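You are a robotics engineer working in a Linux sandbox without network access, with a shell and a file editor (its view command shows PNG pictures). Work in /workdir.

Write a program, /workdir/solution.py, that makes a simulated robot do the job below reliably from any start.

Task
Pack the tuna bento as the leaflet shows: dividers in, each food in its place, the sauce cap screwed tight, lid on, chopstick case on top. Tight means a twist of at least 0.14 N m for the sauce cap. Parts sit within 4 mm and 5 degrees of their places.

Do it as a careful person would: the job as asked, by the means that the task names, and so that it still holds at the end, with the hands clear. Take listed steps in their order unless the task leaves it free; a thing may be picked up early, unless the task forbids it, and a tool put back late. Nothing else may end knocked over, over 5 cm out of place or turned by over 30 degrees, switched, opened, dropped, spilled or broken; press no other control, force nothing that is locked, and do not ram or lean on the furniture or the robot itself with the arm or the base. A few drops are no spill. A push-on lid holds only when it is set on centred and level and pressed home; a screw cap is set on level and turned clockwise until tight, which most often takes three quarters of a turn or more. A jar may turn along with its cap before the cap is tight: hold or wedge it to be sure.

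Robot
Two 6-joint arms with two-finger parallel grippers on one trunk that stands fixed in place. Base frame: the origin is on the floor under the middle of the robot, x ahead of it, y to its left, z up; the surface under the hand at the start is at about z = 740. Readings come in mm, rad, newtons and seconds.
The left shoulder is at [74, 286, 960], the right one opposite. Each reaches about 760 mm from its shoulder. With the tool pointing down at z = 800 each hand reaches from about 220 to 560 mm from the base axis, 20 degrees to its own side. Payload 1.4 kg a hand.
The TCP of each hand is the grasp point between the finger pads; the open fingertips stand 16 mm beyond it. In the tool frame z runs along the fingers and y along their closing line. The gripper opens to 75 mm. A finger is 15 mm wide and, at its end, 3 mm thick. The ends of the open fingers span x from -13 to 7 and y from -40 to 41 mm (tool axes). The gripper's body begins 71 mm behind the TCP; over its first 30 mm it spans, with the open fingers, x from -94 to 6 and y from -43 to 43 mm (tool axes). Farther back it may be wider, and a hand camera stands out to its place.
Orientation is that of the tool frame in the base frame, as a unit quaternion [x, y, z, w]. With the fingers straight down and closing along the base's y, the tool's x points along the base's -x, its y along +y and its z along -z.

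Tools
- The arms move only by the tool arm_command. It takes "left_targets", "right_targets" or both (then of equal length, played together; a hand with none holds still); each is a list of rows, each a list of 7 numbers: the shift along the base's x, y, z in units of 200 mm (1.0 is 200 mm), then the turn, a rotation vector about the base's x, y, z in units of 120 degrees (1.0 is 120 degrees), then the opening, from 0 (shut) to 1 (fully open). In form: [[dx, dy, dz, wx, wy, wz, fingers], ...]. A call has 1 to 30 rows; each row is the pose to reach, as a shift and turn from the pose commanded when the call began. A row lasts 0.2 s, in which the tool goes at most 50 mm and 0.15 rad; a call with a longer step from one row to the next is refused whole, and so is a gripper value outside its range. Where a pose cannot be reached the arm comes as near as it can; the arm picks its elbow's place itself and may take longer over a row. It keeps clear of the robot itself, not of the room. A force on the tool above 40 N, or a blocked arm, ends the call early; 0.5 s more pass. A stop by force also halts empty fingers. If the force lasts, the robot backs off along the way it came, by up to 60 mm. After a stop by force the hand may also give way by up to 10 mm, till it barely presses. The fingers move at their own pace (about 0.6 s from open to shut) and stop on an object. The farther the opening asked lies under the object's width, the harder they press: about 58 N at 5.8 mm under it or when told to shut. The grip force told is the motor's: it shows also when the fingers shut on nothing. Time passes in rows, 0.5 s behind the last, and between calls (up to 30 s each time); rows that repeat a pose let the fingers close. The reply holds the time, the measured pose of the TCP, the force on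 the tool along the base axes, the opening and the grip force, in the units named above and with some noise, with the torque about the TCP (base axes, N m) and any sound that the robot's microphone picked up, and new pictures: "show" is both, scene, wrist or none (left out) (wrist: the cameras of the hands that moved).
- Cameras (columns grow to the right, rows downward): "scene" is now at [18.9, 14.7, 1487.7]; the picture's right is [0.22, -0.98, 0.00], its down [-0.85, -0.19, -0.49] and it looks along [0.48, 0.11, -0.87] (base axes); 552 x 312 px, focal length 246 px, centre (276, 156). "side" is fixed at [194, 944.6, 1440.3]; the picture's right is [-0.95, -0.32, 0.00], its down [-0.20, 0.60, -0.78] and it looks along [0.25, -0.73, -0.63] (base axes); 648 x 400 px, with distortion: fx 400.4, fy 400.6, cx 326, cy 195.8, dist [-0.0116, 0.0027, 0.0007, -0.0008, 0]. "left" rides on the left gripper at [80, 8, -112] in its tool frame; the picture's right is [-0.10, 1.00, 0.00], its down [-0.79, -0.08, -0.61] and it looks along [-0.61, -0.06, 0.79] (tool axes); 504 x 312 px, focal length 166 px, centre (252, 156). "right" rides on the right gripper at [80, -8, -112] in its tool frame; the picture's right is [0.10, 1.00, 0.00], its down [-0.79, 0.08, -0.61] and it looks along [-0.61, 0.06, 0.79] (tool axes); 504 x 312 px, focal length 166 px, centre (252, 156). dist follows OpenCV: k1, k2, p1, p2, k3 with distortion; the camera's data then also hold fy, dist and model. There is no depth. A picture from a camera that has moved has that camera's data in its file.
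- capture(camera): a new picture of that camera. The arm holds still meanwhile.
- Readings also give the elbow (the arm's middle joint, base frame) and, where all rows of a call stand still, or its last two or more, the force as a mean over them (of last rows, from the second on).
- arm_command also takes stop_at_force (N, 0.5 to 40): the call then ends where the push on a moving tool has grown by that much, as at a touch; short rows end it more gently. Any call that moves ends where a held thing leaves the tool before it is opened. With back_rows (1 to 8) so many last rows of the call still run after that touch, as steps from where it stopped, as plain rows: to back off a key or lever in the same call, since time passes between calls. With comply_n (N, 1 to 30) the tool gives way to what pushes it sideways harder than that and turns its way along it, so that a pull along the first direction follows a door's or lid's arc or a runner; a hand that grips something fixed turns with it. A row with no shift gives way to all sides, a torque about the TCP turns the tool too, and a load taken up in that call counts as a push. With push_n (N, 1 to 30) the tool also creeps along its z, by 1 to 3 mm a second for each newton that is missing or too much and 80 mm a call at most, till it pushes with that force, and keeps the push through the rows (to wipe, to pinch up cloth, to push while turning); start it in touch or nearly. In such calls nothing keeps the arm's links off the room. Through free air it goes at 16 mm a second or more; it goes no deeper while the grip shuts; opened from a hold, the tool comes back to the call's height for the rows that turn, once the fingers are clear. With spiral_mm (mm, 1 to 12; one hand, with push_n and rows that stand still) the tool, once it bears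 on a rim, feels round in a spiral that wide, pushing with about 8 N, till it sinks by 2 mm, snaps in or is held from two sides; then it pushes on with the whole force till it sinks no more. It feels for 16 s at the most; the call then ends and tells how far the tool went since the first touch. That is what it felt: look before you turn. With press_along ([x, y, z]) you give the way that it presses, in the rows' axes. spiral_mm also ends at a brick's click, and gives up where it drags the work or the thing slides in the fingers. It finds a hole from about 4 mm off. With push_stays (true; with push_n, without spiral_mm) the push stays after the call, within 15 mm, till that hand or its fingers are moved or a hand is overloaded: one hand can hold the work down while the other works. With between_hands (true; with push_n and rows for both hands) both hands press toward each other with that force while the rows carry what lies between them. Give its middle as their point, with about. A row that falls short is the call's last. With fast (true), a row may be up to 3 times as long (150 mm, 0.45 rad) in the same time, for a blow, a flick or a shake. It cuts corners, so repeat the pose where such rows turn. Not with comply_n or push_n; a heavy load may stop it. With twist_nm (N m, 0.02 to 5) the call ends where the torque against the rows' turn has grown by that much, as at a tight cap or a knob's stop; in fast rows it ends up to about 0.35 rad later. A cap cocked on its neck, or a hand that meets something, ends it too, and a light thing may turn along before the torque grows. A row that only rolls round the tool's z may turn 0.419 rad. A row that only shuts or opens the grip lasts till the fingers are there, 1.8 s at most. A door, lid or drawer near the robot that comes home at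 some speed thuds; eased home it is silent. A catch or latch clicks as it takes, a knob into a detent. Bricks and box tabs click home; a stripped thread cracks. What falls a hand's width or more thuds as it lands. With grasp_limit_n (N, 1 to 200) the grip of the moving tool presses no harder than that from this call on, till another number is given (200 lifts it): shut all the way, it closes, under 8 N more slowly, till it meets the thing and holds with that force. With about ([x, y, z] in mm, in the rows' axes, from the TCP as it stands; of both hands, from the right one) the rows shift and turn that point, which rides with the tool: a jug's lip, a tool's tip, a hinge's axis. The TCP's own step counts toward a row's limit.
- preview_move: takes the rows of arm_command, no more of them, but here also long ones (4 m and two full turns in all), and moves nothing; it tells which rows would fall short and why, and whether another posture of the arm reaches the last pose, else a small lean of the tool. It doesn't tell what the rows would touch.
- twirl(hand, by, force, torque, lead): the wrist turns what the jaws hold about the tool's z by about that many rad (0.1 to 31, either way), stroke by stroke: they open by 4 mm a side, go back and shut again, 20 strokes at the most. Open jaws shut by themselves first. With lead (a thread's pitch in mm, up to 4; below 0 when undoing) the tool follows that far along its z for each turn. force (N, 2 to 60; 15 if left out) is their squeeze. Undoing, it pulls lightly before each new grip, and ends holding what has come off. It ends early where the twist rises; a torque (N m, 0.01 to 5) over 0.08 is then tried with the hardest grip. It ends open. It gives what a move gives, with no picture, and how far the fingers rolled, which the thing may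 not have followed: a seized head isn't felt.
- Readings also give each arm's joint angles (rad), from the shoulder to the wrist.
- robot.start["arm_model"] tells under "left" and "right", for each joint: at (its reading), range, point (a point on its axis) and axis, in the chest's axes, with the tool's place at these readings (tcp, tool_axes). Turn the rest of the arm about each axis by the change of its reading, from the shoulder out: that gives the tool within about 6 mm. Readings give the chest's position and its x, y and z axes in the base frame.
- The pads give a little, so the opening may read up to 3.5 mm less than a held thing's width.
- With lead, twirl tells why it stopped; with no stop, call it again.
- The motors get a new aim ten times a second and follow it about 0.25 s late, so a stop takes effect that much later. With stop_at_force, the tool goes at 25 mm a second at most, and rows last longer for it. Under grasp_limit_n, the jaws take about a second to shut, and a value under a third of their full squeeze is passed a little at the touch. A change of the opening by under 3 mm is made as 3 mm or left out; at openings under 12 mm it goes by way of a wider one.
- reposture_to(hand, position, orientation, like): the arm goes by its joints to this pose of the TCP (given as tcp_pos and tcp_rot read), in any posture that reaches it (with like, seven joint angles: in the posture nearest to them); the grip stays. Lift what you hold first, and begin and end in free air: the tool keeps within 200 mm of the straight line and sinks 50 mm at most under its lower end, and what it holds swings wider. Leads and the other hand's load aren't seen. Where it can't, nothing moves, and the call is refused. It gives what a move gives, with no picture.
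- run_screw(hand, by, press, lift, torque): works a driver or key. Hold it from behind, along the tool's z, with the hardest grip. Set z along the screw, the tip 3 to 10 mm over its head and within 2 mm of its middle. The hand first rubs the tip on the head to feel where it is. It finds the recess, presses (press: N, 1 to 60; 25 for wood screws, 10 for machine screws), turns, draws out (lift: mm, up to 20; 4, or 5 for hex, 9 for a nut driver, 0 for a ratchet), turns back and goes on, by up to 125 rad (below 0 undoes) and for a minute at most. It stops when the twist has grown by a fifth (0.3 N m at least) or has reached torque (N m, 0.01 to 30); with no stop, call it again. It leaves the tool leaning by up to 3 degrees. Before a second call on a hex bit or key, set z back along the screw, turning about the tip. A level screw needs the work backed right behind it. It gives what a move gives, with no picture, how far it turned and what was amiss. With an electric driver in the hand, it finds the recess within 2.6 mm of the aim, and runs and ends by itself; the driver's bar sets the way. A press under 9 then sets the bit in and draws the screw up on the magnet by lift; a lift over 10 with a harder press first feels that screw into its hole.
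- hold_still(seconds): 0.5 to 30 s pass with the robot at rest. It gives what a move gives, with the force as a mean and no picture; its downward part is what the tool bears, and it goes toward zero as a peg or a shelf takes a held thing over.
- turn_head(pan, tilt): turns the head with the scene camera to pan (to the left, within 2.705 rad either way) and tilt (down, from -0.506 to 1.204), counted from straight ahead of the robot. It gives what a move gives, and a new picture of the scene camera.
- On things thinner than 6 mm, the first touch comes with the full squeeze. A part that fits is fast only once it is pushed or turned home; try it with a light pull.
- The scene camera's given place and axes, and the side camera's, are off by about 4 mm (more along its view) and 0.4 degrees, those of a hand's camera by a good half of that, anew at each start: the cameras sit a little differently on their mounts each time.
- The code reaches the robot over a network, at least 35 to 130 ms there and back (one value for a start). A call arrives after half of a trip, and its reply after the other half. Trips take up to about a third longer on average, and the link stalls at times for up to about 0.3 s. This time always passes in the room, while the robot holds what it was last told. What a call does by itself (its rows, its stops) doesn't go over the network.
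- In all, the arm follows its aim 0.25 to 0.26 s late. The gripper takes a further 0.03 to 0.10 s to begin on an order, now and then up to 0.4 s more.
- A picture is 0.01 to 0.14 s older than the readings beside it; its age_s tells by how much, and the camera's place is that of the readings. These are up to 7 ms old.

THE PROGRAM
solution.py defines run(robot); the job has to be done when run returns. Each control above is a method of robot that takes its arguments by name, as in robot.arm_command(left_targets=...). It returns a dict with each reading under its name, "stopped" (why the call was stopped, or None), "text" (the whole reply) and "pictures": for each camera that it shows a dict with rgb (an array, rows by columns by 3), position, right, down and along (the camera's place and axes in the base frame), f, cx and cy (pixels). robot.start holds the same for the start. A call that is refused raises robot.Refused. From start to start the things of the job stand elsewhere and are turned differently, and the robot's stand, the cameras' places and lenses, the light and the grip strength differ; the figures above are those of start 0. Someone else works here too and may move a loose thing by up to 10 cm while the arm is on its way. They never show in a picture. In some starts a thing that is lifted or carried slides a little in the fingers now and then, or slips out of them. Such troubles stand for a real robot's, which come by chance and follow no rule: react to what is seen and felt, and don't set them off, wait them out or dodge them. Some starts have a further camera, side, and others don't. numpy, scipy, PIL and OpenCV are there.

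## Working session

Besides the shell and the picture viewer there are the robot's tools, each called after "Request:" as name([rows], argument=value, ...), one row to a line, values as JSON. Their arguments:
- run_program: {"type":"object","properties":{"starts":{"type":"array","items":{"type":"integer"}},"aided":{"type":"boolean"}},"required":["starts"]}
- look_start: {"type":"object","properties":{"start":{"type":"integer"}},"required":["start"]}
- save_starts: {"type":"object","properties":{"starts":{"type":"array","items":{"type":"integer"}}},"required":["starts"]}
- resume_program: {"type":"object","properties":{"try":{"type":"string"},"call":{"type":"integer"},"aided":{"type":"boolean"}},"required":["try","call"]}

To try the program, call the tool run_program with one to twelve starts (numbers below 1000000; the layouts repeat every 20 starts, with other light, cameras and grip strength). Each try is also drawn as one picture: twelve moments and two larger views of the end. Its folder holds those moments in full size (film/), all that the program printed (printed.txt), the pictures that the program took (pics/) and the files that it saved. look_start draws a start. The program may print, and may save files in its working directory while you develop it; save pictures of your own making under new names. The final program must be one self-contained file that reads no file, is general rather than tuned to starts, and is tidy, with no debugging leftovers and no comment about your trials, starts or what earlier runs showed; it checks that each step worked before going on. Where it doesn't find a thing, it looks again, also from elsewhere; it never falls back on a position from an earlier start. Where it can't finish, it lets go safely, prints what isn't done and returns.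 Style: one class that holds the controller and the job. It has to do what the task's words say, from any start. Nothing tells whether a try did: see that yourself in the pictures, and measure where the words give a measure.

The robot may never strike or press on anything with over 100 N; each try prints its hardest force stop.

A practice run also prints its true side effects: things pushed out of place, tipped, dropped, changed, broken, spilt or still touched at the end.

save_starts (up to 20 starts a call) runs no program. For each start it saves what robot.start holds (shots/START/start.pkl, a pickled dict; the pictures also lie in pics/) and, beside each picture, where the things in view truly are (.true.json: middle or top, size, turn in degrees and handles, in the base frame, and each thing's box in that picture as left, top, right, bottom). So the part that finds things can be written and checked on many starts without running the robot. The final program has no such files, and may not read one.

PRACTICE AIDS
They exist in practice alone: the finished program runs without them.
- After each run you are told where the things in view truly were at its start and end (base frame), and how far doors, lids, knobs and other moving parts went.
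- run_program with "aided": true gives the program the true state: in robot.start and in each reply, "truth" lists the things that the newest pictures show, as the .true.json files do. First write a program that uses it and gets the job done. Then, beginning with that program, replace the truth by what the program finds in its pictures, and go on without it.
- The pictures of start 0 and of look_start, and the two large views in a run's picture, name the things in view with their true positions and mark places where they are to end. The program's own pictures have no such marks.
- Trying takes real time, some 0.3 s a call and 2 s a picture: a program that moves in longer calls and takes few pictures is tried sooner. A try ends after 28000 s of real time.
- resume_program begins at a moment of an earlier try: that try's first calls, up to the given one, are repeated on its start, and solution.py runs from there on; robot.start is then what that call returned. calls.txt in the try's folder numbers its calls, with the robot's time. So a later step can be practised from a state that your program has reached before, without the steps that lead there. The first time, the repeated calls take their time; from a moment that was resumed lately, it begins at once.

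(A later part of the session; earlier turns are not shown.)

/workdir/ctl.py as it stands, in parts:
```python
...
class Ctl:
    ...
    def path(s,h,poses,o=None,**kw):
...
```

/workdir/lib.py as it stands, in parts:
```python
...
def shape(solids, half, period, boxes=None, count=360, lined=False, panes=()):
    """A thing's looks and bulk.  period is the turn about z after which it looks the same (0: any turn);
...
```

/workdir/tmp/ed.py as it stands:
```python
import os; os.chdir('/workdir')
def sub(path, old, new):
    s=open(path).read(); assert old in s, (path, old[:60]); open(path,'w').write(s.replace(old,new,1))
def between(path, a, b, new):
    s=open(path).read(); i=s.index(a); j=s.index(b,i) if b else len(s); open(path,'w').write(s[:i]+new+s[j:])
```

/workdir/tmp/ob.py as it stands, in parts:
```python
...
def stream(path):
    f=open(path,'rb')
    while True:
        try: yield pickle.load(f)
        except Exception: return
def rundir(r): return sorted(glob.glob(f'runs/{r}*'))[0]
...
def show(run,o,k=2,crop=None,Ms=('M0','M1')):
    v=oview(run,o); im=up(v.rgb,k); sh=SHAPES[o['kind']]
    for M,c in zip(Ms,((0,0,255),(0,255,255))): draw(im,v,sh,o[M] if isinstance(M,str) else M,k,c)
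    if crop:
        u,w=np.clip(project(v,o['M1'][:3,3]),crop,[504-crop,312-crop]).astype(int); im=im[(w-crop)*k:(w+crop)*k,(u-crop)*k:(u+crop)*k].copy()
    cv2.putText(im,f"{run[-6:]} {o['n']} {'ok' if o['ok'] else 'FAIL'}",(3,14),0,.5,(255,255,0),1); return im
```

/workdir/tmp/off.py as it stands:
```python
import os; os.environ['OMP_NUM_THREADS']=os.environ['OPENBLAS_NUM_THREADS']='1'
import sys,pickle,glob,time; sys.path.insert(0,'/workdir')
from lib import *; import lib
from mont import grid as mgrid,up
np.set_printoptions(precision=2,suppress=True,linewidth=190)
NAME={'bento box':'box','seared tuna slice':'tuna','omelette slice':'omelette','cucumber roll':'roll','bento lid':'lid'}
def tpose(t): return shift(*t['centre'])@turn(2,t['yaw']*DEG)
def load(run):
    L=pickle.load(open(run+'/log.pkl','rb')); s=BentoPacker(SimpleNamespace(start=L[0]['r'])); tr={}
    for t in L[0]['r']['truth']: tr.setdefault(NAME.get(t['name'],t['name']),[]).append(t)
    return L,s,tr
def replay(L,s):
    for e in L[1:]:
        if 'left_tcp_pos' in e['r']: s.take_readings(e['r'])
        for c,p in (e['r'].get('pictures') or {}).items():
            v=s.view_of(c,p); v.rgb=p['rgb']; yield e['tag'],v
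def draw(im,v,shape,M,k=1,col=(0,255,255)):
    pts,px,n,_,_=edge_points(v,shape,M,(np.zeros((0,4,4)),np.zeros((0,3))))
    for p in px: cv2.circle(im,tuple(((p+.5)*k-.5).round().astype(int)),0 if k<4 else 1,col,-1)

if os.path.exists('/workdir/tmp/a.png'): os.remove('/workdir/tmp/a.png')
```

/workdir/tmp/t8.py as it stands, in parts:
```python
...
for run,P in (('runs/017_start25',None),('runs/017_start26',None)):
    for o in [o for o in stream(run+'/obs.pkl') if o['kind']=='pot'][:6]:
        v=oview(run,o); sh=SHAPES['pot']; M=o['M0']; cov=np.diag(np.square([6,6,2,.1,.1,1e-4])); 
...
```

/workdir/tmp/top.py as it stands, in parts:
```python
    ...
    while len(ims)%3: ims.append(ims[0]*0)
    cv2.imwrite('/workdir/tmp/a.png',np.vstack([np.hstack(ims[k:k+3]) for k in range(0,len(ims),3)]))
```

Request:
run_program(starts=[4,7,12,0], aided=true)

```text
start 4: the program ran to its end; ended at 1422 s after 602 calls; force stops 0; side effects: none; picture: runs/025_start4/film.png
truly, at the start (base frame, mm): bento box middle [470.0, 20.0, 777.0], turned -90.0 degrees; long divider middle [343.0, 20.0, 767.0], turned -90.0 degrees; bento lid middle [344.0, 408.0, 761.0], turned 9.0 degrees; short divider middle [305.0, 20.0, 767.0], turned -90.0 degrees; short divider middle [267.0, 20.0, 767.0], turned -90.0 degrees; rice ball middle [601.0, -179.0, 754.0], turned 128.0 degrees; omelette slice middle [410.0, -382.0, 761.0], turned -42.0 degrees; cucumber roll middle [224.0, -105.0, 757.0], turned -155.0 degrees; rice ball middle [589.0, -266.0, 760.0], turned 82.0 degrees; omelette slice middle [541.0, -374.0, 761.0], turned 114.0 degrees; cucumber roll middle [271.0, -264.0, 762.0], turned 25.0 degrees; seared tuna slice middle [292.0, -363.0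, 758.0], turned 40.0 degrees; seared tuna slice middle [430.0, -265.0, 758.0], turned -90.0 degrees; seared tuna slice middle [514.0, -289.0, 758.0], turned 47.0 degrees; bean cup middle [258.0, -167.0, 763.0], turned 153.0 degrees; ginger cup middle [340.0, -152.0, 763.0], turned 27.0 degrees
truly, at the end (base frame, mm): bento box middle [443.0, 277.0, 777.0], turned -90.0 degrees; long divider middle [443.0, 278.0, 777.0], turned -90.0 degrees; bento lid middle [359.0, 621.0, 751.0], turned 105.0 degrees; short divider middle [305.0, 20.0, 767.0], turned -90.0 degrees; short divider middle [267.0, 20.0, 767.0], turned -90.0 degrees; rice ball middle [601.0, -179.0, 754.0], turned 128.0 degrees; omelette slice middle [410.0, -382.0, 761.0], turned -42.0 degrees; cucumber roll middle [224.0, -105.0, 757.0], turned -155.0 degrees; rice ball middle [589.0, -266.0, 760.0], turned 82.0 degrees; omelette slice middle [541.0, -374.0, 761.0], turned 114.0 degrees; cucumber roll middle [271.0, -264.0, 762.0], turned 25.0 degrees; seared tuna slice middle [292.0, -363.0, 758.0], turned 40.0 degrees; seared tuna slice middle [430.0, -265.0, 758.0], turned -90.0 degrees; seared tuna slice middle [514.0, -289.0, 758.0], turned 47.0 degrees; bean cup middle [258.0, -167.0, 763.0], turned 153.0 degrees; ginger cup middle [340.0, -152.0, 763.0], turned 27.0 degrees
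[602] t=1422 done box RuntimeError: placing a long divider did not succeed real 823 cpu 85

start 7: the program ran to its end; ended at 1752 s after 635 calls; force stops 0; side effects: bento long is still touched; picture: runs/025_start7/film.png
truly, at the start (base frame, mm): bento box middle [541.0, 205.0, 777.0], turned 71.0 degrees; long divider middle [386.0, 221.0, 767.0], turned -89.0 degrees; bento lid middle [442.0, 655.0, 761.0], turned -97.0 degrees; short divider middle [348.0, 221.0, 767.0], turned -89.0 degrees; short divider middle [310.0, 220.0, 767.0], turned -89.0 degrees; rice ball middle [538.0, -6.0, 764.0], turned 19.0 degrees; omelette slice middle [490.0, -179.0, 761.0], turned -167.0 degrees; cucumber roll middle [328.0, -101.0, 762.0], turned 112.0 degrees; rice ball middle [644.0, 12.0, 755.0], turned -162.0 degrees; omelette slice middle [440.0, -184.0, 761.0], turned 24.0 degrees; cucumber roll middle [294.0, -26.0, 762.0], turned 102.0 degrees; seared tuna slice middle [401.0, -62.0, 758.0], turned -88.0 degrees; seared tuna slice middle [469.0, -58.0, 758.0], turned -69.0 degrees; seared tuna slice middle [478.0, -122.0, 758.0], turned -89.0 degrees; bean cup middle [596.0, -231.0, 758.0], turned -122.0 degrees; ginger cup middle [373.0, -214.0, 763.0], turned 157.0 degrees
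truly, at the end (base frame, mm): bento box middle [490.0, 273.0, 777.0], turned 93.0 degrees; long divider middle [485.0, 325.0, 824.0], turned -86.0 degrees; bento lid middle [442.0, 655.0, 761.0], turned -97.0 degrees; short divider middle [348.0, 221.0, 767.0], turned -89.0 degrees; short divider middle [310.0, 220.0, 767.0], turned -89.0 degrees; rice ball middle [538.0, -6.0, 764.0], turned 19.0 degrees; omelette slice middle [490.0, -179.0, 761.0], turned -167.0 degrees; cucumber roll middle [328.0, -101.0, 762.0], turned 112.0 degrees; rice ball middle [644.0, 12.0, 755.0], turned -162.0 degrees; omelette slice middle [440.0, -184.0, 761.0], turned 24.0 degrees; cucumber roll middle [294.0, -26.0, 762.0], turned 102.0 degrees; seared tuna slice middle [401.0, -62.0, 758.0], turned -88.0 degrees; seared tuna slice middle [469.0, -58.0, 758.0], turned -69.0 degrees; seared tuna slice middle [478.0, -122.0, 758.0], turned -89.0 degrees; bean cup middle [596.0, -231.0, 758.0], turned -122.0 degrees; ginger cup middle [373.0, -214.0, 763.0], turned 157.0 degrees
[635] t=1752 done box RuntimeError: placing a long divider did not succeed real 1667 cpu 99

start 12: the program ran to its end; ended at 1432 s after 629 calls; force stops 0; side effects: none; picture: runs/025_start12/film.png
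truly, at the start (base frame, mm): bento box middle [570.0, 120.0, 777.0], turned -90.0 degrees; long divider middle [443.0, 120.0, 767.0], turned -90.0 degrees; bento lid middle [555.0, 468.0, 761.0], turned 12.0 degrees; short divider middle [405.0, 120.0, 767.0], turned -90.0 degrees; short divider middle [367.0, 120.0, 767.0], turned -90.0 degrees; rice ball middle [685.0, -145.0, 760.0], turned -133.0 degrees; omelette slice middle [597.0, -209.0, 761.0], turned 122.0 degrees; cucumber roll middle [325.0, 71.0, 757.0], turned 162.0 degrees; rice ball middle [686.0, -312.0, 754.0], turned -4.0 degrees; omelette slice middle [653.0, -246.0, 761.0], turned -180.0 degrees; cucumber roll middle [450.0, -139.0, 762.0], turned -90.0 degrees; seared tuna slice middle [356.0, -44.0, 758.0], turned -120.0 degrees; seared tuna slice middle [500.0, -194.0, 758.0], turned 51.0 degrees; seared tuna slice middle [507.0, -300.0, 758.0], turned 5.0 degrees; bean cup middle [452.0, -302.0, 763.0], turned -126.0 degrees; ginger cup middle [520.0, -86.0, 763.0], turned -64.0 degrees
truly, at the end (base frame, mm): bento box middle [455.0, 407.0, 777.0], turned -75.0 degrees; long divider middle [455.0, 407.0, 777.0], turned -75.0 degrees; bento lid middle [375.0, 706.0, 751.0], turned 90.0 degrees; short divider middle [405.0, 120.0, 767.0], turned -90.0 degrees; short divider middle [367.0, 120.0, 767.0], turned -90.0 degrees; rice ball middle [685.0, -145.0, 760.0], turned -133.0 degrees; omelette slice middle [597.0, -209.0, 761.0], turned 122.0 degrees; cucumber roll middle [325.0, 71.0, 757.0], turned 163.0 degrees; rice ball middle [686.0, -312.0, 754.0], turned -4.0 degrees; omelette slice middle [653.0, -246.0, 761.0], turned -180.0 degrees; cucumber roll middle [450.0,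 -139.0, 762.0], turned -90.0 degrees; seared tuna slice middle [356.0, -44.0, 758.0], turned -120.0 degrees; seared tuna slice middle [500.0, -194.0, 758.0], turned 51.0 degrees; seared tuna slice middle [507.0, -300.0, 758.0], turned 5.0 degrees; bean cup middle [452.0, -302.0, 763.0], turned -126.0 degrees; ginger cup middle [520.0, -86.0, 763.0], turned -64.0 degrees
[629] t=1431 done box RuntimeError: placing a long divider did not succeed real 850 cpu 86

start 0: the program ran to its end; ended at 1355 s after 615 calls; force stops 0; side effects: none; picture: runs/025_start0/film.png
truly, at the start (base frame, mm): bento box middle [547.0, 22.0, 775.0], turned -180.0 degrees; long divider middle [393.0, 70.0, 767.0], turned -90.0 degrees; bento lid middle [427.0, 489.0, 761.0], turned -2.0 degrees; short divider middle [355.0, 70.0, 767.0], turned -90.0 degrees; short divider middle [317.0, 70.0, 767.0], turned -90.0 degrees; rice ball middle [645.0, -111.0, 754.0], turned 19.0 degrees; omelette slice middle [560.0, -255.0, 761.0], turned -90.0 degrees; cucumber roll middle [280.0, -327.0, 758.0], turned -169.0 degrees; rice ball middle [650.0, -187.0, 755.0], turned 32.0 degrees; omelette slice middle [502.0, -339.0, 761.0], turned 98.0 degrees; cucumber roll middle [364.0, -145.0, 762.0], turned 75.0 degrees; seared tuna slice middle [410.0, -252.0, 758.0], turned -47.0 degrees; seared tuna slice middle [480.0, -215.0, 758.0], turned -90.0 degrees; seared tuna slice middle [560.0, -315.0, 758.0], turned -20.0 degrees; bean cup middle [575.0, -388.0, 757.0], turned -12.0 degrees; ginger cup middle [327.0, -72.0, 763.0], turned -1.0 degrees
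truly, at the end (base frame, mm): bento box middle [492.0, 299.0, 777.0], turned -91.0 degrees; long divider middle [492.0, 299.0, 777.0], turned 89.0 degrees; bento lid middle [362.0, 621.0, 751.0], turned 0.0 degrees; short divider middle [355.0, 70.0, 767.0], turned -90.0 degrees; short divider middle [317.0, 70.0, 767.0], turned -90.0 degrees; rice ball middle [645.0, -111.0, 754.0], turned 19.0 degrees; omelette slice middle [560.0, -255.0, 761.0], turned -90.0 degrees; cucumber roll middle [279.0, -327.0, 758.0], turned -169.0 degrees; rice ball middle [650.0, -187.0, 755.0], turned 32.0 degrees; omelette slice middle [502.0, -339.0, 761.0], turned 98.0 degrees; cucumber roll middle [364.0, -145.0, 762.0], turned 75.0 degrees; seared tuna slice middle [410.0, -252.0, 758.0], turned -47.0 degrees; seared tuna slice middle [480.0, -215.0, 758.0], turned -90.0 degrees; seared tuna slice middle [560.0, -315.0, 758.0], turned -20.0 degrees; bean cup middle [575.0, -388.0, 757.0], turned -12.0 degrees; ginger cup middle [327.0, -72.0, 763.0], turned -1.0 degrees
[615] t=1355 done box RuntimeError: placing a long divider did not succeed real 831 cpu 87
```

```bash
cd /workdir; for n in 4 7 0; do echo "--- $n"; sed -n '/===== box/,$p' runs/025_start$n/log.txt | head -32 | cut -c1-190; done; grep -c "see box" runs/025_start*/log.txt
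```

```text
--- 4
[66] t=145 ===== box
[77] t=184  see lid  FAILED -0.07 0.82
[82] t=198  see long divider  FAILED 0.01 0.74
[86] t=206  see lid  FAILED 0.11 0.74
[91] t=222  see long divider  FAILED 0.78 0.17
[93] t=229  see case  FAILED 0.58 0.83
[93] t=229  see case  FAILED 0.58 0.85
[109] t=275  see roll  FAILED -0.10 0.54
[113] t=285 PICK lid left [350.9 406.1 760.7] tilt 1 tool tilt 1 askew 0 open 53/33 cost 0.0/0.0 -> [368.7 604.6 751. ] yaw 150 tilt 0
[121] t=305  grasp miss [ 0.   0.2 -0.3 -0.5 -0.  -0. ] width 35.3 force 29.4
[133] t=325 PICK box left [475.4  14.7 777.9] tilt 0 tool tilt 0 askew 0 open 25/5 cost 0.0/0.0 -> [471.1 273.8 777.5] yaw 90 tilt 0
[143] t=341  grasp miss [-0.8  1.4 -1.9 -0.1 -0.2 -0.1] width 4.9 force 49.9
[152] t=356 state saved box
[152] t=356 ===== dividers
[152] t=356 PICK long divider left [347.8  15.9 766.7] tilt 0 tool tilt 0 askew 0 open 25/5 cost 0.0/0.0 -> [453.  273.3 776.8] yaw 89 tilt 0
[161] t=368  grasp miss [-0.9  1.4 -1.3 -0.  -0.4  0. ] width 4.3 force 50.0
[180] t=388  height 0.6 [ 2.1  0.6 -0.2 -0.1 -0.4 -0.2] [0.3 0.5 7.7]
[184] t=393  see long divider box FAILED 0.87 0.03
[184] t=393  see long divider box FAILED 0.97 0.04
placing a long divider: the long divider is not where it was
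[193] t=414  see box  FAILED -0.01 0.91
[193] t=414  see lid  FAILED -0.05 0.42
[200] t=429  see lid  FAILED -0.03 0.68
[202] t=436  see lid  FAILED -0.73 0.27
[204] t=439  see lid  FAILED 0.09 0.70
[206] t=443  see lid  FAILED -0.49 0.42
[209] t=451  see lid  FAILED -0.75 0.29
[220] t=478  see lid  FAILED -0.07 0.57
[222] t=484  see lid  FAILED -0.46 0.44
[224] t=488  see lid  FAILED -0.12 0.64
[226] t=492  see lid  FAILED 0.17 0.74
[232] t=508  see lid  FAILED -0.80 0.25
--- 7
[58] t=137 ===== box
[68] t=177  see box  FAILED 0.05 0.95
[82] t=218  see lid  FAILED -0.14 0.48
[86] t=224  see long divider  FAILED 0.06 0.52
[86] t=224 PICK box left [537.1 200.4 777.6] tilt 0 tool tilt 0 askew 0 open 25/5 cost 0.0/0.0 -> [500.4 270.1 777.5] yaw 91 tilt 0
[95] t=245  grasp miss [ 0.8 -0.1 -1.2  0.1  0.2 -0.3] width 4.8 force 55.6
[104] t=258 state saved box
[104] t=258 ===== dividers
[104] t=258 PICK long divider left [380.6 218.7 766.3] tilt 0 tool tilt 4 askew 4 open 13/5 cost 1.0/1.0 -> [486.  269.4 776.9] yaw 92 tilt 0
[131] t=292  grasp miss [-0.8  0.6 -0.2 -0.7 -0.2  0. ] width 4.4 force 55.9
[135] t=298  see box  FAILED 0.15 0.77
[135] t=298  see box  FAILED 0.16 0.77
placing a long divider: the box is not where it was
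[144] t=322  see case  FAILED 0.44 0.80
[149] t=342  see case  FAILED 0.60 0.82
[154] t=356  see case  FAILED 0.47 0.81
[156] t=362  see case  FAILED 0.17 0.78
[161] t=378  see lid  FAILED -0.22 0.55
[161] t=378  see short divider  FAILED -0.04 0.57
[167] t=390  see lid  FAILED 0.13 0.81
[177] t=423  see short divider  FAILED -0.12 0.88
[191] t=467  see lid  FAILED 0.09 0.62
[191] t=467  see short divider  FAILED -0.18 0.63
[193] t=470  see lid  FAILED 0.04 0.48
placing a long divider: the box is not to be found
[221] t=553  see lid  FAILED -0.11 0.61
[247] t=631  see lid  FAILED -0.07 0.60
[253] t=646  see short divider  FAILED -0.00 0.66
placing a long divider: the box is not to be found
[278] t=727  see short divider  FAILED 0.09 0.58
[294] t=776  see lid  FAILED 0.06 0.62
[297] t=786  see lid  FAILED 0.14 0.86
--- 0
[67] t=145 ===== box
[71] t=162  see lid  FAILED -0.04 0.63
[71] t=162  see case  FAILED 0.13 0.68
[89] t=202 PICK lid left [427.7 484.7 759.6] tilt 0 tool tilt 0 askew 0 open 53/33 cost 0.0/0.0 -> [369.9 625.2 751. ] yaw 179 tilt 0
[97] t=220  grasp miss [-0.6 -0.4 -1.2 -0.1 -0.6  0.2] width 35.0 force 28.6
[106] t=232 PICK case left [479.3 259.2 759.2] tilt 0 tool tilt 0 askew 0 open 42/22 cost 0.1/0.2 -> [381.7 385.  759. ] yaw -91 tilt 0
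[113] t=247  grasp miss [-0.1  1.4 -0.5 -0.2 -0.2 -0.1] width 21.4 force 22.7
[123] t=264 PICK box left [544.7  14.4 775.1] tilt 2 tool tilt 14 askew 0 open 25/5 cost 0.4/0.4 -> [515.5 293.2 777.5] yaw -91 tilt 0
[132] t=278  grasp miss [-0.1  0.8 -1.  -0.2 -0.2 -0.3] width 4.8 force 57.8
[140] t=295.8 arm_command {'left hand out of reach, approached as far as the arm can': "row 1 (row 1: the arm can't take that pose from this posture; short by 0.0 mm and 0.052 rad)"}
[143] t=299 state saved box
[143] t=299 ===== dividers
[143] t=299 PICK long divider left [390.1  64.8 767. ] tilt 0 tool tilt 0 askew 0 open 25/5 cost 0.0/0.0 -> [493.3 292.4 776.9] yaw -92 tilt 0
[151] t=314  grasp miss [-1.   0.8 -1.2 -0.4 -0.1 -0. ] width 4.2 force 58.2
[156] t=328  see box  FAILED 0.19 0.66
[161] t=332  see box  FAILED 0.19 0.71
[183] t=354  see box  FAILED 0.20 0.76
[194] t=365  height 0.5 [ 0.9  1.7  0.2  0.1 -0.1 -0.3] [ 0.3 -0.8  6.3]
[198] t=370  see box  FAILED 0.17 0.60
[198] t=370  see long divider box FAILED 0.94 0.07
[198] t=370  see long divider box FAILED 0.89 0.11
placing a long divider: the long divider is not where it was
[207] t=387  see box  FAILED -0.27 0.75
[211] t=394  see case  FAILED -0.41 0.87
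[217] t=407  see lid  FAILED -0.09 0.79
[219] t=411  see lid  FAILED -0.03 0.49
[223] t=422  see short divider  FAILED -0.14 0.64
[227] t=430  see lid  FAILED -0.37 0.46
[227] t=430  see short divider  FAILED -0.56 0.41
[231] t=439  see lid  FAILED -0.38 0.34
[231] t=439  see short divider  FAILED 0.42 0.72
[234] t=448  see lid  FAILED -0.17 0.68
runs/025_start0/log.txt:20
runs/025_start12/log.txt:38
runs/025_start4/log.txt:19
runs/025_start7/log.txt:10
```

```bash
cd /workdir; cat > tmp/v1.py <<'E'
"""v1.py RUN:N[:kind] ... -> observation overlays (raw | overlay)"""
from ob import *
ims=[]; raw='-r' in sys.argv; crop=next((int(a[2:]) for a in sys.argv if a[:2]=='-c'),None); k=next((int(a[2:]) for a in sys.argv if a[:2]=='-k'),1)
for a in sys.argv[1:]:
    if a[0]=='-': continue
    r,n,*kind=a.split(':'); run=rundir(r.replace('_','_start')) if not os.path.exists('runs/'+r.replace('_','_start')) else 'runs/'+r.replace('_','_start')
    O=[o for o in stream(run+'/obs.pkl') if o['n']==int(n) and(not kind or kind[0] in o['kind'])]
    ims.append(show(run,O[-1],k,crop,() if raw else('M0','M1')))
w=max(1,1600//ims[0].shape[1])
while len(ims)%w and len(ims)>w: ims.append(ims[0]*0)
cv2.imwrite('tmp/a.png',np.vstack([np.hstack(ims[j:j+w]) for j in range(0,len(ims),w)]))
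E
python tmp/v1.py -r 025_4:180:long 025_4:184:long 025_0:156:box 025_0:198:box 025_7:135:box 025_7:68:box 025_4:77:lid 025_4:93:case 025_0:207:box
```

```text
Traceback (most recent call last):
  File "/workdir/tmp/v1.py", line 8, in <module>
    ims.append(show(run,O[-1],k,crop,() if raw else('M0','M1')))
                        ~^^^^
IndexError: list index out of range
```

```bash
cd /workdir; python - <<'E'
import sys; sys.path.insert(0,'tmp')
from ed import *
sub('tmp/v1.py',"    ims.append(show","    if not O: print('none',a); O=[o for o in stream(run+'/obs.pkl') if o['n']<=int(n)]\n    ims.append(show")
E
python tmp/v1.py -r 025_4:180:long 025_4:184:long 025_0:156:box 025_0:198:box 025_7:135:box 025_7:68:box 025_4:77:lid 025_4:93:case 025_0:207:box
```

```text
none 025_4:180:long
```

View /workdir/tmp/a.png

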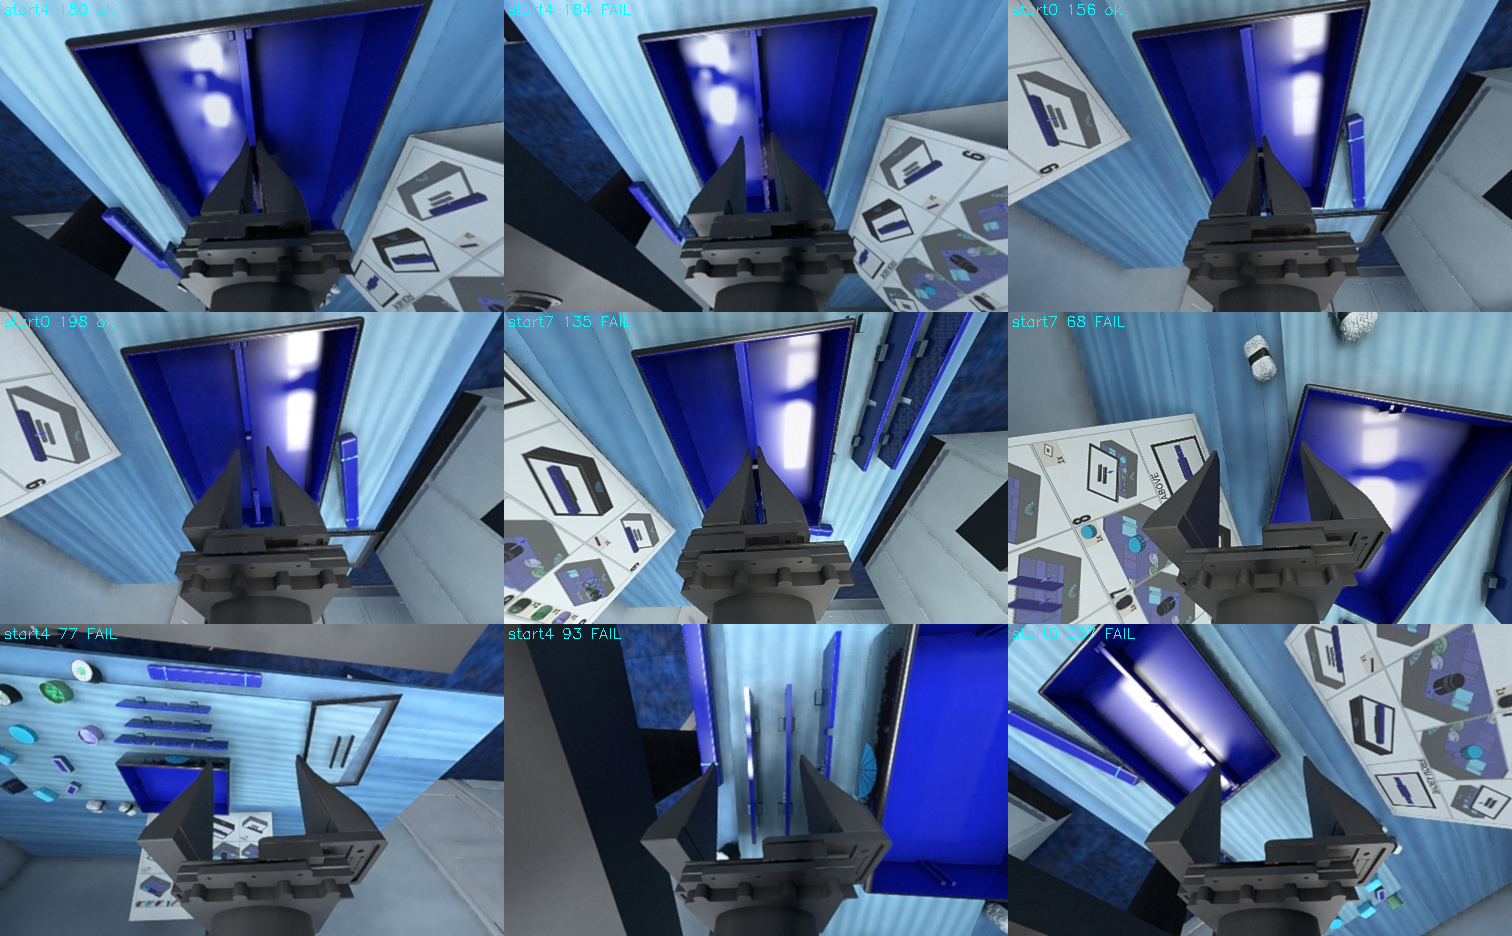

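```bash
cd /workdir; ls; wc -l src/*; cat src/00_head.py src/05_arm.py src/10_shapes.py
```

```text
__pycache__
build.sh
ctl.py
dev.py
exp
geo.py
harness.py
kin.py
lib.py
mock.py
mont.py
pics
runs
shots
solution.py
src
src_ctx4
src_ctx5
start0
summ.py
tmp
up.py
    75 src/00_head.py
   100 src/05_arm.py
   149 src/10_shapes.py
   213 src/15_vision.py
    48 src/16_room.py
    67 src/17_match.py
    74 src/18_grips.py
   158 src/20_class.py
   118 src/25_track.py
   206 src/27_find.py
   129 src/30_plan.py
   293 src/35_hands.py
   296 src/40_job.py
  1926 total
"""Packs the tuna bento as its leaflet shows.

The left arm assembles; the right arm hands it the things that lie beyond its reach.  The arms' readings
are a few degrees off, so one Kalman filter estimates their errors together with the places of all things,
from the edges of known shapes in the hand cameras' pictures.  Lengths are in mm, angles in rad.
"""
from contextlib import suppress
from itertools import islice
from types import SimpleNamespace

import cv2
import numpy as np
from numpy.linalg import inv, norm
from scipy.spatial.transform import Rotation

DEG = np.pi / 180
TABLE_Z, BOARD_Z = 740.0, 750.0
BOARD_HALF = np.array([162.0, 435.5, 5])


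# ---------------------------------------------------------------- rigid poses (4 x 4, any leading axes)

def shift(x=0.0, y=0.0, z=0.0):
    out = np.zeros(np.broadcast(x, y, z).shape + (4, 4)) + np.eye(4)
    out[..., 0, 3], out[..., 1, 3], out[..., 2, 3] = x, y, z
    return out


def turn(axis, angle):
    a, b = (axis + 1) % 3, (axis + 2) % 3
    out = np.zeros(np.shape(angle) + (4, 4)) + np.eye(4)
    out[..., a, a] = out[..., b, b] = np.cos(angle)
    out[..., b, a], out[..., a, b] = np.sin(angle), -np.sin(angle)
    return out


def twist(step):
    """The pose for a shift and a rotation vector."""
    step = np.array(step, float)
    out = shift(step[..., 0], step[..., 1], step[..., 2])
    spin = Rotation.from_rotvec(step[..., 3:].reshape(-1, 3))
    out[..., :3, :3] = spin.as_matrix().reshape(step.shape[:-1] + (3, 3))
    return out


def untwist(pose):
    spin = Rotation.from_matrix(pose[..., :3, :3].reshape(-1, 3, 3)).as_rotvec()
    return np.concatenate([pose[..., :3, 3], spin.reshape(pose.shape[:-2] + (3,))], -1)


def carry(pose, points):
    return points @ np.swapaxes(pose[..., :3, :3], -1, -2) + pose[..., None, :3, 3]


def unit(vectors):
    return vectors / (norm(vectors, axis=-1, keepdims=True) + 1e-9)


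def yaw_of(pose):
    return np.arctan2(pose[..., 1, 0] - pose[..., 0, 1], pose[..., 0, 0] + pose[..., 1, 1])


def tilt_of(pose):
    return np.arccos(np.clip(pose[..., 2, 2], -1, 1))


def wrap(angle, period=2 * np.pi):
    return (angle + period / 2) % period - period / 2


def grid(*axes):
    """All combinations of the axes' values, one flat array for each axis."""
    return [values.ravel() for values in np.meshgrid(*axes, indexing='ij')]


# ---------------------------------------------------------------- the arm

SIDE = {'left': 1, 'right': -1}
JOINT_LOW = np.array([-2.0, -1.3, 0.45, -1.47, -1.4, -1.99])
JOINT_HIGH = np.array([2.0, 1.9, 2.9, 1.49, 1.4, 1.99])
FLIP = np.diag([-1.0, 1, -1, 1])
CAMERA_MOUNT = {'left': twist([79.5, 8.0, -111.5, -0.4964, -0.5476, 1.6019]),
                'right': twist([79.5, -7.7, -112.0, -0.5334, -0.4840, 1.4158])}


def links(hand, q):
    """Poses of shoulder, elbow, pitch joint, wrist and tool."""
    q = np.moveaxis(np.asarray(q), -1, 0)
    shoulder = shift(60, 300 * SIDE[hand], 960) @ turn(2, q[0]) @ shift(20)
    elbow = shoulder @ turn(1, q[1]) @ shift(z=264)
    pitch = elbow @ turn(1, q[2] - np.pi / 2) @ shift(245, 0, 60)
    wrist = pitch @ turn(1, q[3] - np.pi / 2) @ shift(z=-74)
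    tool = wrist @ turn(0, q[4]) @ turn(2, q[5]) @ FLIP @ shift(44, 0, 166.3)
    return shoulder, elbow, pitch, wrist, tool


def forward(hand, q):
    return links(hand, q)[-1]


def inverse(hand, tool):
    """Joint angles for a tool pose; one that is too far gives an elbow angle below its range."""
    wrist = shift(-60, -300 * SIDE[hand], -960) @ tool @ shift(-44, 0, -166.3) @ FLIP
    pan = np.arctan2(wrist[..., 1, 3], wrist[..., 0, 3])
    m = turn(2, -pan) @ wrist
    pitch = np.arctan2(m[..., 0, 2], m[..., 2, 2])
    out, up = m[..., 0, 3] - 20 + 74 * np.sin(pitch), m[..., 2, 3] + 74 * np.cos(pitch)
    span, upper, fore = np.hypot(out, up), 264.0, np.hypot(245, 60)
    lift = np.arctan2(out, up) - np.arccos(np.clip((upper**2 + span**2 - fore**2) / (2 * upper * span), -1, 1))
    bend = np.arccos(np.clip((span**2 - upper**2 - fore**2) / (2 * upper * fore), -1, 1)) + np.arctan2(60, 245)
    return np.stack([pan, lift, bend, pitch + np.pi - lift - bend, -np.arcsin(np.clip(m[..., 1, 2], -1, 1)),
                     np.arctan2(m[..., 1, 0], m[..., 1, 1])], -1)


def joint_margin(q):
    return np.minimum(q - JOINT_LOW, JOINT_HIGH - q).min(-1)


def gravity_load(hand, q):
    """Torque of the arm's own weight on each joint, N m."""
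    shoulder, elbow, pitch, _, tool = links(hand, q)
    base = inv(shoulder)
    elbow, pitch, gripper = base @ elbow, base @ pitch, base @ tool @ shift(-34, 0, -116)
    at_pitch = 0.0108 * (gripper - pitch)[..., 0, 3]
    at_elbow = at_pitch + 0.02 * (pitch - elbow)[..., 0, 3]
    none = 0 * at_pitch
    return np.stack([none, at_elbow + 0.032 * elbow[..., 0, 3], at_elbow, at_pitch,
                     -0.0108 * gripper[..., 1, 3], none], -1)


def friction_lag(hand, q):
    """How far each joint comes to rest behind its command."""
    return (np.array([5.5, 6, 6, 10, 14.5, 13]) + np.array([0, 2, 1.3, 0, 0, 0]) * abs(gravity_load(hand, q))) / 1e3


# An arm's errors, six numbers each: joint offset, sag per N m, play, wander, camera mount, arm base.
ERROR_MEAN = DEG * np.array([[0] * 6, [0, 0.03, 0, 0.4, 0.05, 0], [0.16, 0.07, 0.04, 0.04, 0.09, 0.08],
                             [0] * 6, [0] * 6, [0] * 6]).ravel()
ERROR_SPREAD = np.r_[DEG * np.array([1.2, 1.8, 1.8, 2.8, 2.2, 2.5, 0, 0.08, 0.15, 0.3, 0.4, 0]),
                     DEG * np.array([0.05] * 6 + [0.1, 0.12, 0.14, 0.2, 0.2, 0.2]),
                     [1.6, 1.3, 2.0], [0.25 * DEG] * 3, [2.5, 2.5, 2.0], [0.35 * DEG] * 3]
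WANDER = slice(18, 24)


def true_tool(hand, q, slack, errors):
    """The tool's pose at these readings; slack tells at which end of its play each joint stands."""
    offset, sag, play, wander, _, base = np.moveaxis(errors.reshape(errors.shape[:-1] + (6, 6)), -2, 0)
    load = gravity_load(hand, q)
    droop = sag * load + np.array([0, 0, 0, 0.08, 0.08, 0]) * DEG * np.tanh(load / 0.08)
    foot = shift(60, 300 * SIDE[hand], 900)
    return foot @ twist(base) @ inv(foot) @ forward(hand, q + offset + droop - play * slack + wander)


def true_mount(hand, errors):
    return CAMERA_MOUNT[hand] @ twist(errors[..., 24:30])


def finger_points(opening, step):
    """Points on the edges of both fingers, in the tool's frame."""
    height = np.r_[np.arange(0, 48, step), 48, 60, 73, 87]
    front = np.interp(height, [0, 8, 16, 29, 43, 87], [-8, -11, -14, -22, -35, -78])
    rear = np.interp(height, [0, 8, 16], [4, 6, 7])
    thick = np.interp(height, [0, 12, 43, 87], [3, 3.7, 10, 21])
    half = opening / 2 + 0 * height
    lines = [(front, half), (front, half + 3), ((front + rear) / 2, half + thick), (rear, half + thick), (rear, half)]
    one = np.vstack([np.c_[x, y, 16 - height] for x, y in lines])
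    return np.stack([one, one * [1, -1, 1]])


BODY_POINTS = np.vstack([np.c_[tuple(grid(np.linspace(-94, 6, 6), np.linspace(-46, 46, 5), [-71, -101]))],
                         np.c_[tuple(grid([-84, -44, -4], [-40, 0, 40], [-140, -180, -220]))],
                         np.c_[tuple(grid([30, 55, 75], [-22, 0, 22], [-104, -150]))],
                         [(x, y, z) for x, z in ((92, -105), (104, -120), (104, -150)) for y in (-22, 0, 22)]])


# ---------------------------------------------------------------- shapes

# Colour of each material as brightness, red over green and green over blue (see colour_features, times 100):
# means, spreads and the three correlations.
COLOURS = {
    'board': (0, 3.4, 7.6, 16, 0.7, 0.9, -0.4, -0.3, 0.6),
    'table': (-24, 8.3, 10.1, 18, 1.3, 1.2, -0.6, -0.35, 0.7),
    'floor': (-115, 17, 9, 25, 4, 2, -0.3, -0.2, 0.8),
    'grey': (-45, 0, 0.5, 35, 1.3, 2, -0.2, -0.2, 0.6),
    'red': (-77, 52, 4, 28, 7, 1.2, -0.65, 0, 0.26),
    'black': (-130, 1.5, 6, 40, 2, 4, 0, -0.5, 0.4),
    'brown': (-115, 10, 6, 30, 4.5, 3, -0.7, -0.4, 0.3),
    'flesh': (-45, 28, -0.7, 22, 7, 1.3, -0.85, 0.4, -0.5),
    'fat': (15, 6, 3.3, 20, 1.8, 1.3, -0.5, -0.3, 0),
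    'crust': (-75, 10, 11, 30, 2.8, 2.8, -0.7, -0.8, 0.7),
    'yellow': (-3, 5.5, 21, 26, 2.4, 3.5, -0.78, -0.2, 0.5),
    'white': (15, 0, 2, 22, 0.9, 1.5, -0.37, -0.59, -0.1),
    'green': (-41, -9.7, 19, 30, 4.6, 7, 0.3, -0.41, -0.9),
    'pink': (-10, 11, 0.7, 28, 2.1, 1.5, -0.57, -0.31, -0.16),
}
# Glossy materials mirror what is around them, and so may look like any of several others.
GLOSSY = {'lacquer': ('red', 'flesh', 'pink'), 'lacquer side': ('red', 'flesh', 'brown', 'floor', 'crust'),
          'black lacquer': ('black', 'grey'), 'rice': ('white', 'grey'),
          'glazed flesh': ('flesh', 'pink'), 'glazed fat': ('fat', 'white'),
          'seared': ('crust', 'brown', 'floor'), 'dark gloss': ('brown', 'floor'), 'glare': ('black', 'grey', 'white')}
MATERIALS = list(COLOURS) + list(GLOSSY) + ['sauce', 'mirror']


def solid(rings, place=np.eye(4), traced=None, posts=True):
    """Faces and edges of a stack of rounded rectangles.

    A ring is (half x, half y, corner radius, z, material up to the next ring).  traced names the rings
    whose edges are to be looked for (all, if left out), and posts says whether those between the rings are.
    """
    angle = (np.arange(4)[:, None] + np.linspace(0, 1, 7)).ravel() * np.pi / 2
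    corner = np.repeat([[1, 1], [-1, 1], [-1, -1], [1, -1]], 7, 0)
    rim = np.c_[np.cos(angle), np.sin(angle)]
    nodes = np.array([carry(place, np.c_[corner * [x - r, y - r] + r * rim, np.full(28, z)])
                      for x, y, r, z, _ in rings])
    after = np.roll(nodes, -1, 1)
    faces = np.stack([nodes[:-1], after[:-1], after[1:], nodes[1:]], 2).reshape(-1, 4, 3)
    index = np.arange(len(faces)).reshape(-1, 28)
    area = norm(np.cross(faces[:, 2] - faces[:, 0], faces[:, 3] - faces[:, 1]), axis=1) / 2
    pairs = [(nodes[k, j], after[k, j], index[k - 1, j], index[k, j])
             for k in traced or range(1, len(rings) - 1) for j in range(28)]
    for k, band in enumerate(index if posts else []):
        wide = [j for j in range(28) if area[band[j]] > 1e-6]
        pairs += [(nodes[k, j], nodes[k + 1, j], band[before], band[j]) for before, j in zip(np.roll(wide, 1), wide)]
    pairs = [pair for pair in pairs if area[list(pair[2:])].min() > 1e-6]
    return SimpleNamespace(faces=faces, area=area, ends=np.array([pair[:2] for pair in pairs]).reshape(-1, 2, 3),
                           sides=np.array([pair[2:] for pair in pairs], int).reshape(-1, 2),
                           material=np.repeat([MATERIALS.index(ring[4]) for ring in rings[:-1]], 28))


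def block(x, y, r, z, material, place=np.eye(4), bevel=0.0):
    """A block of one material about its middle, by its half sizes."""
    wall = [(x, y, r, -z, material), (x, y, r, z - bevel, material)]
    top = [(x - bevel, y - bevel, max(r - bevel, 0), z, material)] if bevel else []
    return solid([(0, 0, 0, -z, material)] + wall + top + [(0, 0, 0, z, material)], place)


def disc(*profile):
    return solid([(r, r, r, z, material) for r, z, material in profile])


def shape(solids, half, period, boxes=None, count=360, lined=False, panes=()):
    """A thing's looks and bulk.  period is the turn about z after which it looks the same (0: any turn);
    boxes, as (middle, half sizes), stand for it where it hides or blocks something; panes block but don't hide.
    Behind the edges of a lined shape lies its own lining."""
    start = np.cumsum([0] + [len(part.faces) for part in solids])
    faces, area, material = (np.concatenate([getattr(part, key) for part in solids])
                             for key in ('faces', 'area', 'material'))
    normal = unit(np.cross(faces[:, 2] - faces[:, 0], faces[:, 3] - faces[:, 1]))
    pick = np.searchsorted(np.cumsum(area), (np.arange(count) + 0.5) / count * area.sum())
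    u, v = (np.arange(count) * np.array([[0.7549], [0.5698]]) % 1)[..., None]
    a, b, c, d = np.moveaxis(faces[pick], 1, 0)
    near, far = norm(b - a, axis=1, keepdims=True), norm(c - d, axis=1, keepdims=True)
    v = v * (near + far) / (near + np.sqrt(near**2 + v * (far**2 - near**2)) + 1e-9)
    return SimpleNamespace(
        half=np.array(half, float), period=period, lined=lined, small=max(half) < 50,
        boxes=np.array(boxes or [((0, 0, 0), half)], float), panes=np.array(panes, float),
        normal=normal, middle=faces.mean(1), material=material, ends=np.concatenate([part.ends for part in solids]),
        sides=np.concatenate([part.sides + first for part, first in zip(solids, start)]),
        points=(1 - v) * (a + u * (b - a)) + v * (d + u * (c - d)), face=pick, patch=area.sum() / count)


def frame_boxes(x, y, wall, low, high):
    z, half = (low + high) / 2, (high - low) / 2
    return ([((0, side * (y - wall / 2), z), (x, wall / 2, half)) for side in (-1, 1)]
            + [((side * (x - wall / 2), 0, z), (wall / 2, y, half)) for side in (-1, 1)])


def cup(material):
    return shape([disc((0, -13, material), (16.3, -13, material), (17.5, 13, material), (0, 13, material))],
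                 (17.5, 17.5, 13), 0)


def divider(x, y=0, top='lacquer'):
    return solid([(0, 0, 0, -17, top), (x, 2.5, 0, -17, 'lacquer side'), (x, 2.5, 0, 17, top), (0, 0, 0, 17, top)],
                 shift(y=y), traced=[2])


def lid():
    rings = [(118.6, 83.1, 0, -11), (118.6, 83.1, 0, -5), (123.5, 88, 0, -5), (123.5, 88, 0, -1), (113.7, 78.2, 0, -1)]
    frame = solid([ring + ('black lacquer',) for ring in rings], traced=[2, 3], posts=False)
    rails = [((0, y, 5), (44.5, 1.8, 6)) for y in (-14.7, 14.7)]
    return shape([frame] + [block(x, y, 0, z, 'black lacquer', shift(*middle)) for middle, (x, y, z) in rails],
                 (123.5, 88, 11), np.pi, frame_boxes(123.5, 88, 10, -8, -1) + rails, 900,
                 panes=[((0, 0, -6), (118, 83, 5))])


def rice_ball():
    end = [(0, 0, 0, 24), (7, 6, 5, 24), (12, 11, 8, 22), (14.7, 13.7, 9.5, 18), (15.5, 14.5, 10, 12),
           (14.8, 13.8, 10, 5)]
    rings = [(x, y, r, -z) for x, y, r, z in end] + end[::-1]
    return shape([solid([ring + ('black' if k == 5 else 'rice',) for k, ring in enumerate(rings)],
                        turn(0, np.pi / 2))], (15.5, 24, 14.5), np.pi)


FLOOR_Z = -17.5
SHAPES = {
    'box': shape([solid([(123.5, 88, 3, -27.5, 'black'), (123.5, 88, 3, 27.5, 'black'), (119.4, 83.6, 0, 27.5, 'red'),
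                         (119.4, 83.6, 0, -17.5, 'red'), (0, 0, 0, -17.5, 'red')], traced=[2], posts=False)],
                 (123.5, 88, 27.5), np.pi,
                 frame_boxes(123.5, 88, 4, -27.5, 27.5) + [((0, 0, -22.5), (123.5, 88, 5))], 900, True),
    'lid': lid(),
    'long divider': shape([divider(117.5)], (117.5, 2.5, 17), np.pi),
    'short divider': shape([divider(82)], (82, 2.5, 17), np.pi),
    'rack': shape([divider(x, y, 'lacquer side') for x, y in ((117.5, 38), (82, 0), (82, -38))], (117.5, 40, 17),
                  2 * np.pi, count=900),
    'tuna': shape([solid([(0, 0, 0, -8, 'seared'), (11, 22, 2, -8, 'seared'), (11, 22, 2, 8, 'glazed fat'),
                          (7.5, 18.5, 0.5, 8, 'glazed flesh'), (0, 0, 0, 8, 'glazed flesh')])], (11, 22, 8), np.pi),
    'omelette': shape([block(13, 21, 5, 11, 'yellow', bevel=1.5)], (13, 21, 11), np.pi),
    'rice ball': rice_ball(),
    'roll': shape([disc((0, -12, 'green'), (5.5, -12, 'white'), (16, -12, 'black'), (16, 12, 'white'),
                        (5.5, 12, 'green'), (0, 12, 'green'))], (16, 16, 12), 0),
    'bean cup': cup('green'),
    'ginger cup': cup('pink'),
    'pot': shape([solid([(r, r, r, z, material) for r, z, material in (
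        (0, -14.5, 'sauce'), (17.8, -14.5, 'mirror'), (17.8, 5, 'sauce'), (15.8, 5.5, 'sauce'), (15.8, 14.5, 'sauce'),
        (0, 14.5, 'sauce'))], traced=[2, 4])], (18, 18, 14.5), 0),
    'closed pot': shape([solid([(r, r, r, z, material) for r, z, material in (
        (0, -16.8, 'sauce'), (17.8, -16.8, 'mirror'), (17.8, 7.2, 'yellow'), (19.4, 7.2, 'yellow'),
        (19.4, 16.8, 'yellow'), (0, 16.8, 'yellow'))], traced=[1, 3, 4])], (19.4, 19.4, 16.8), 0),
    'cap': shape([block(19.4, 19.4, 19.4, 4.8, 'yellow')], (19.4, 19.4, 4.8), 0),
    'case': shape([block(100, 11, 2, 9, 'lacquer', bevel=1.5)], (100, 11, 9), np.pi),
}
```

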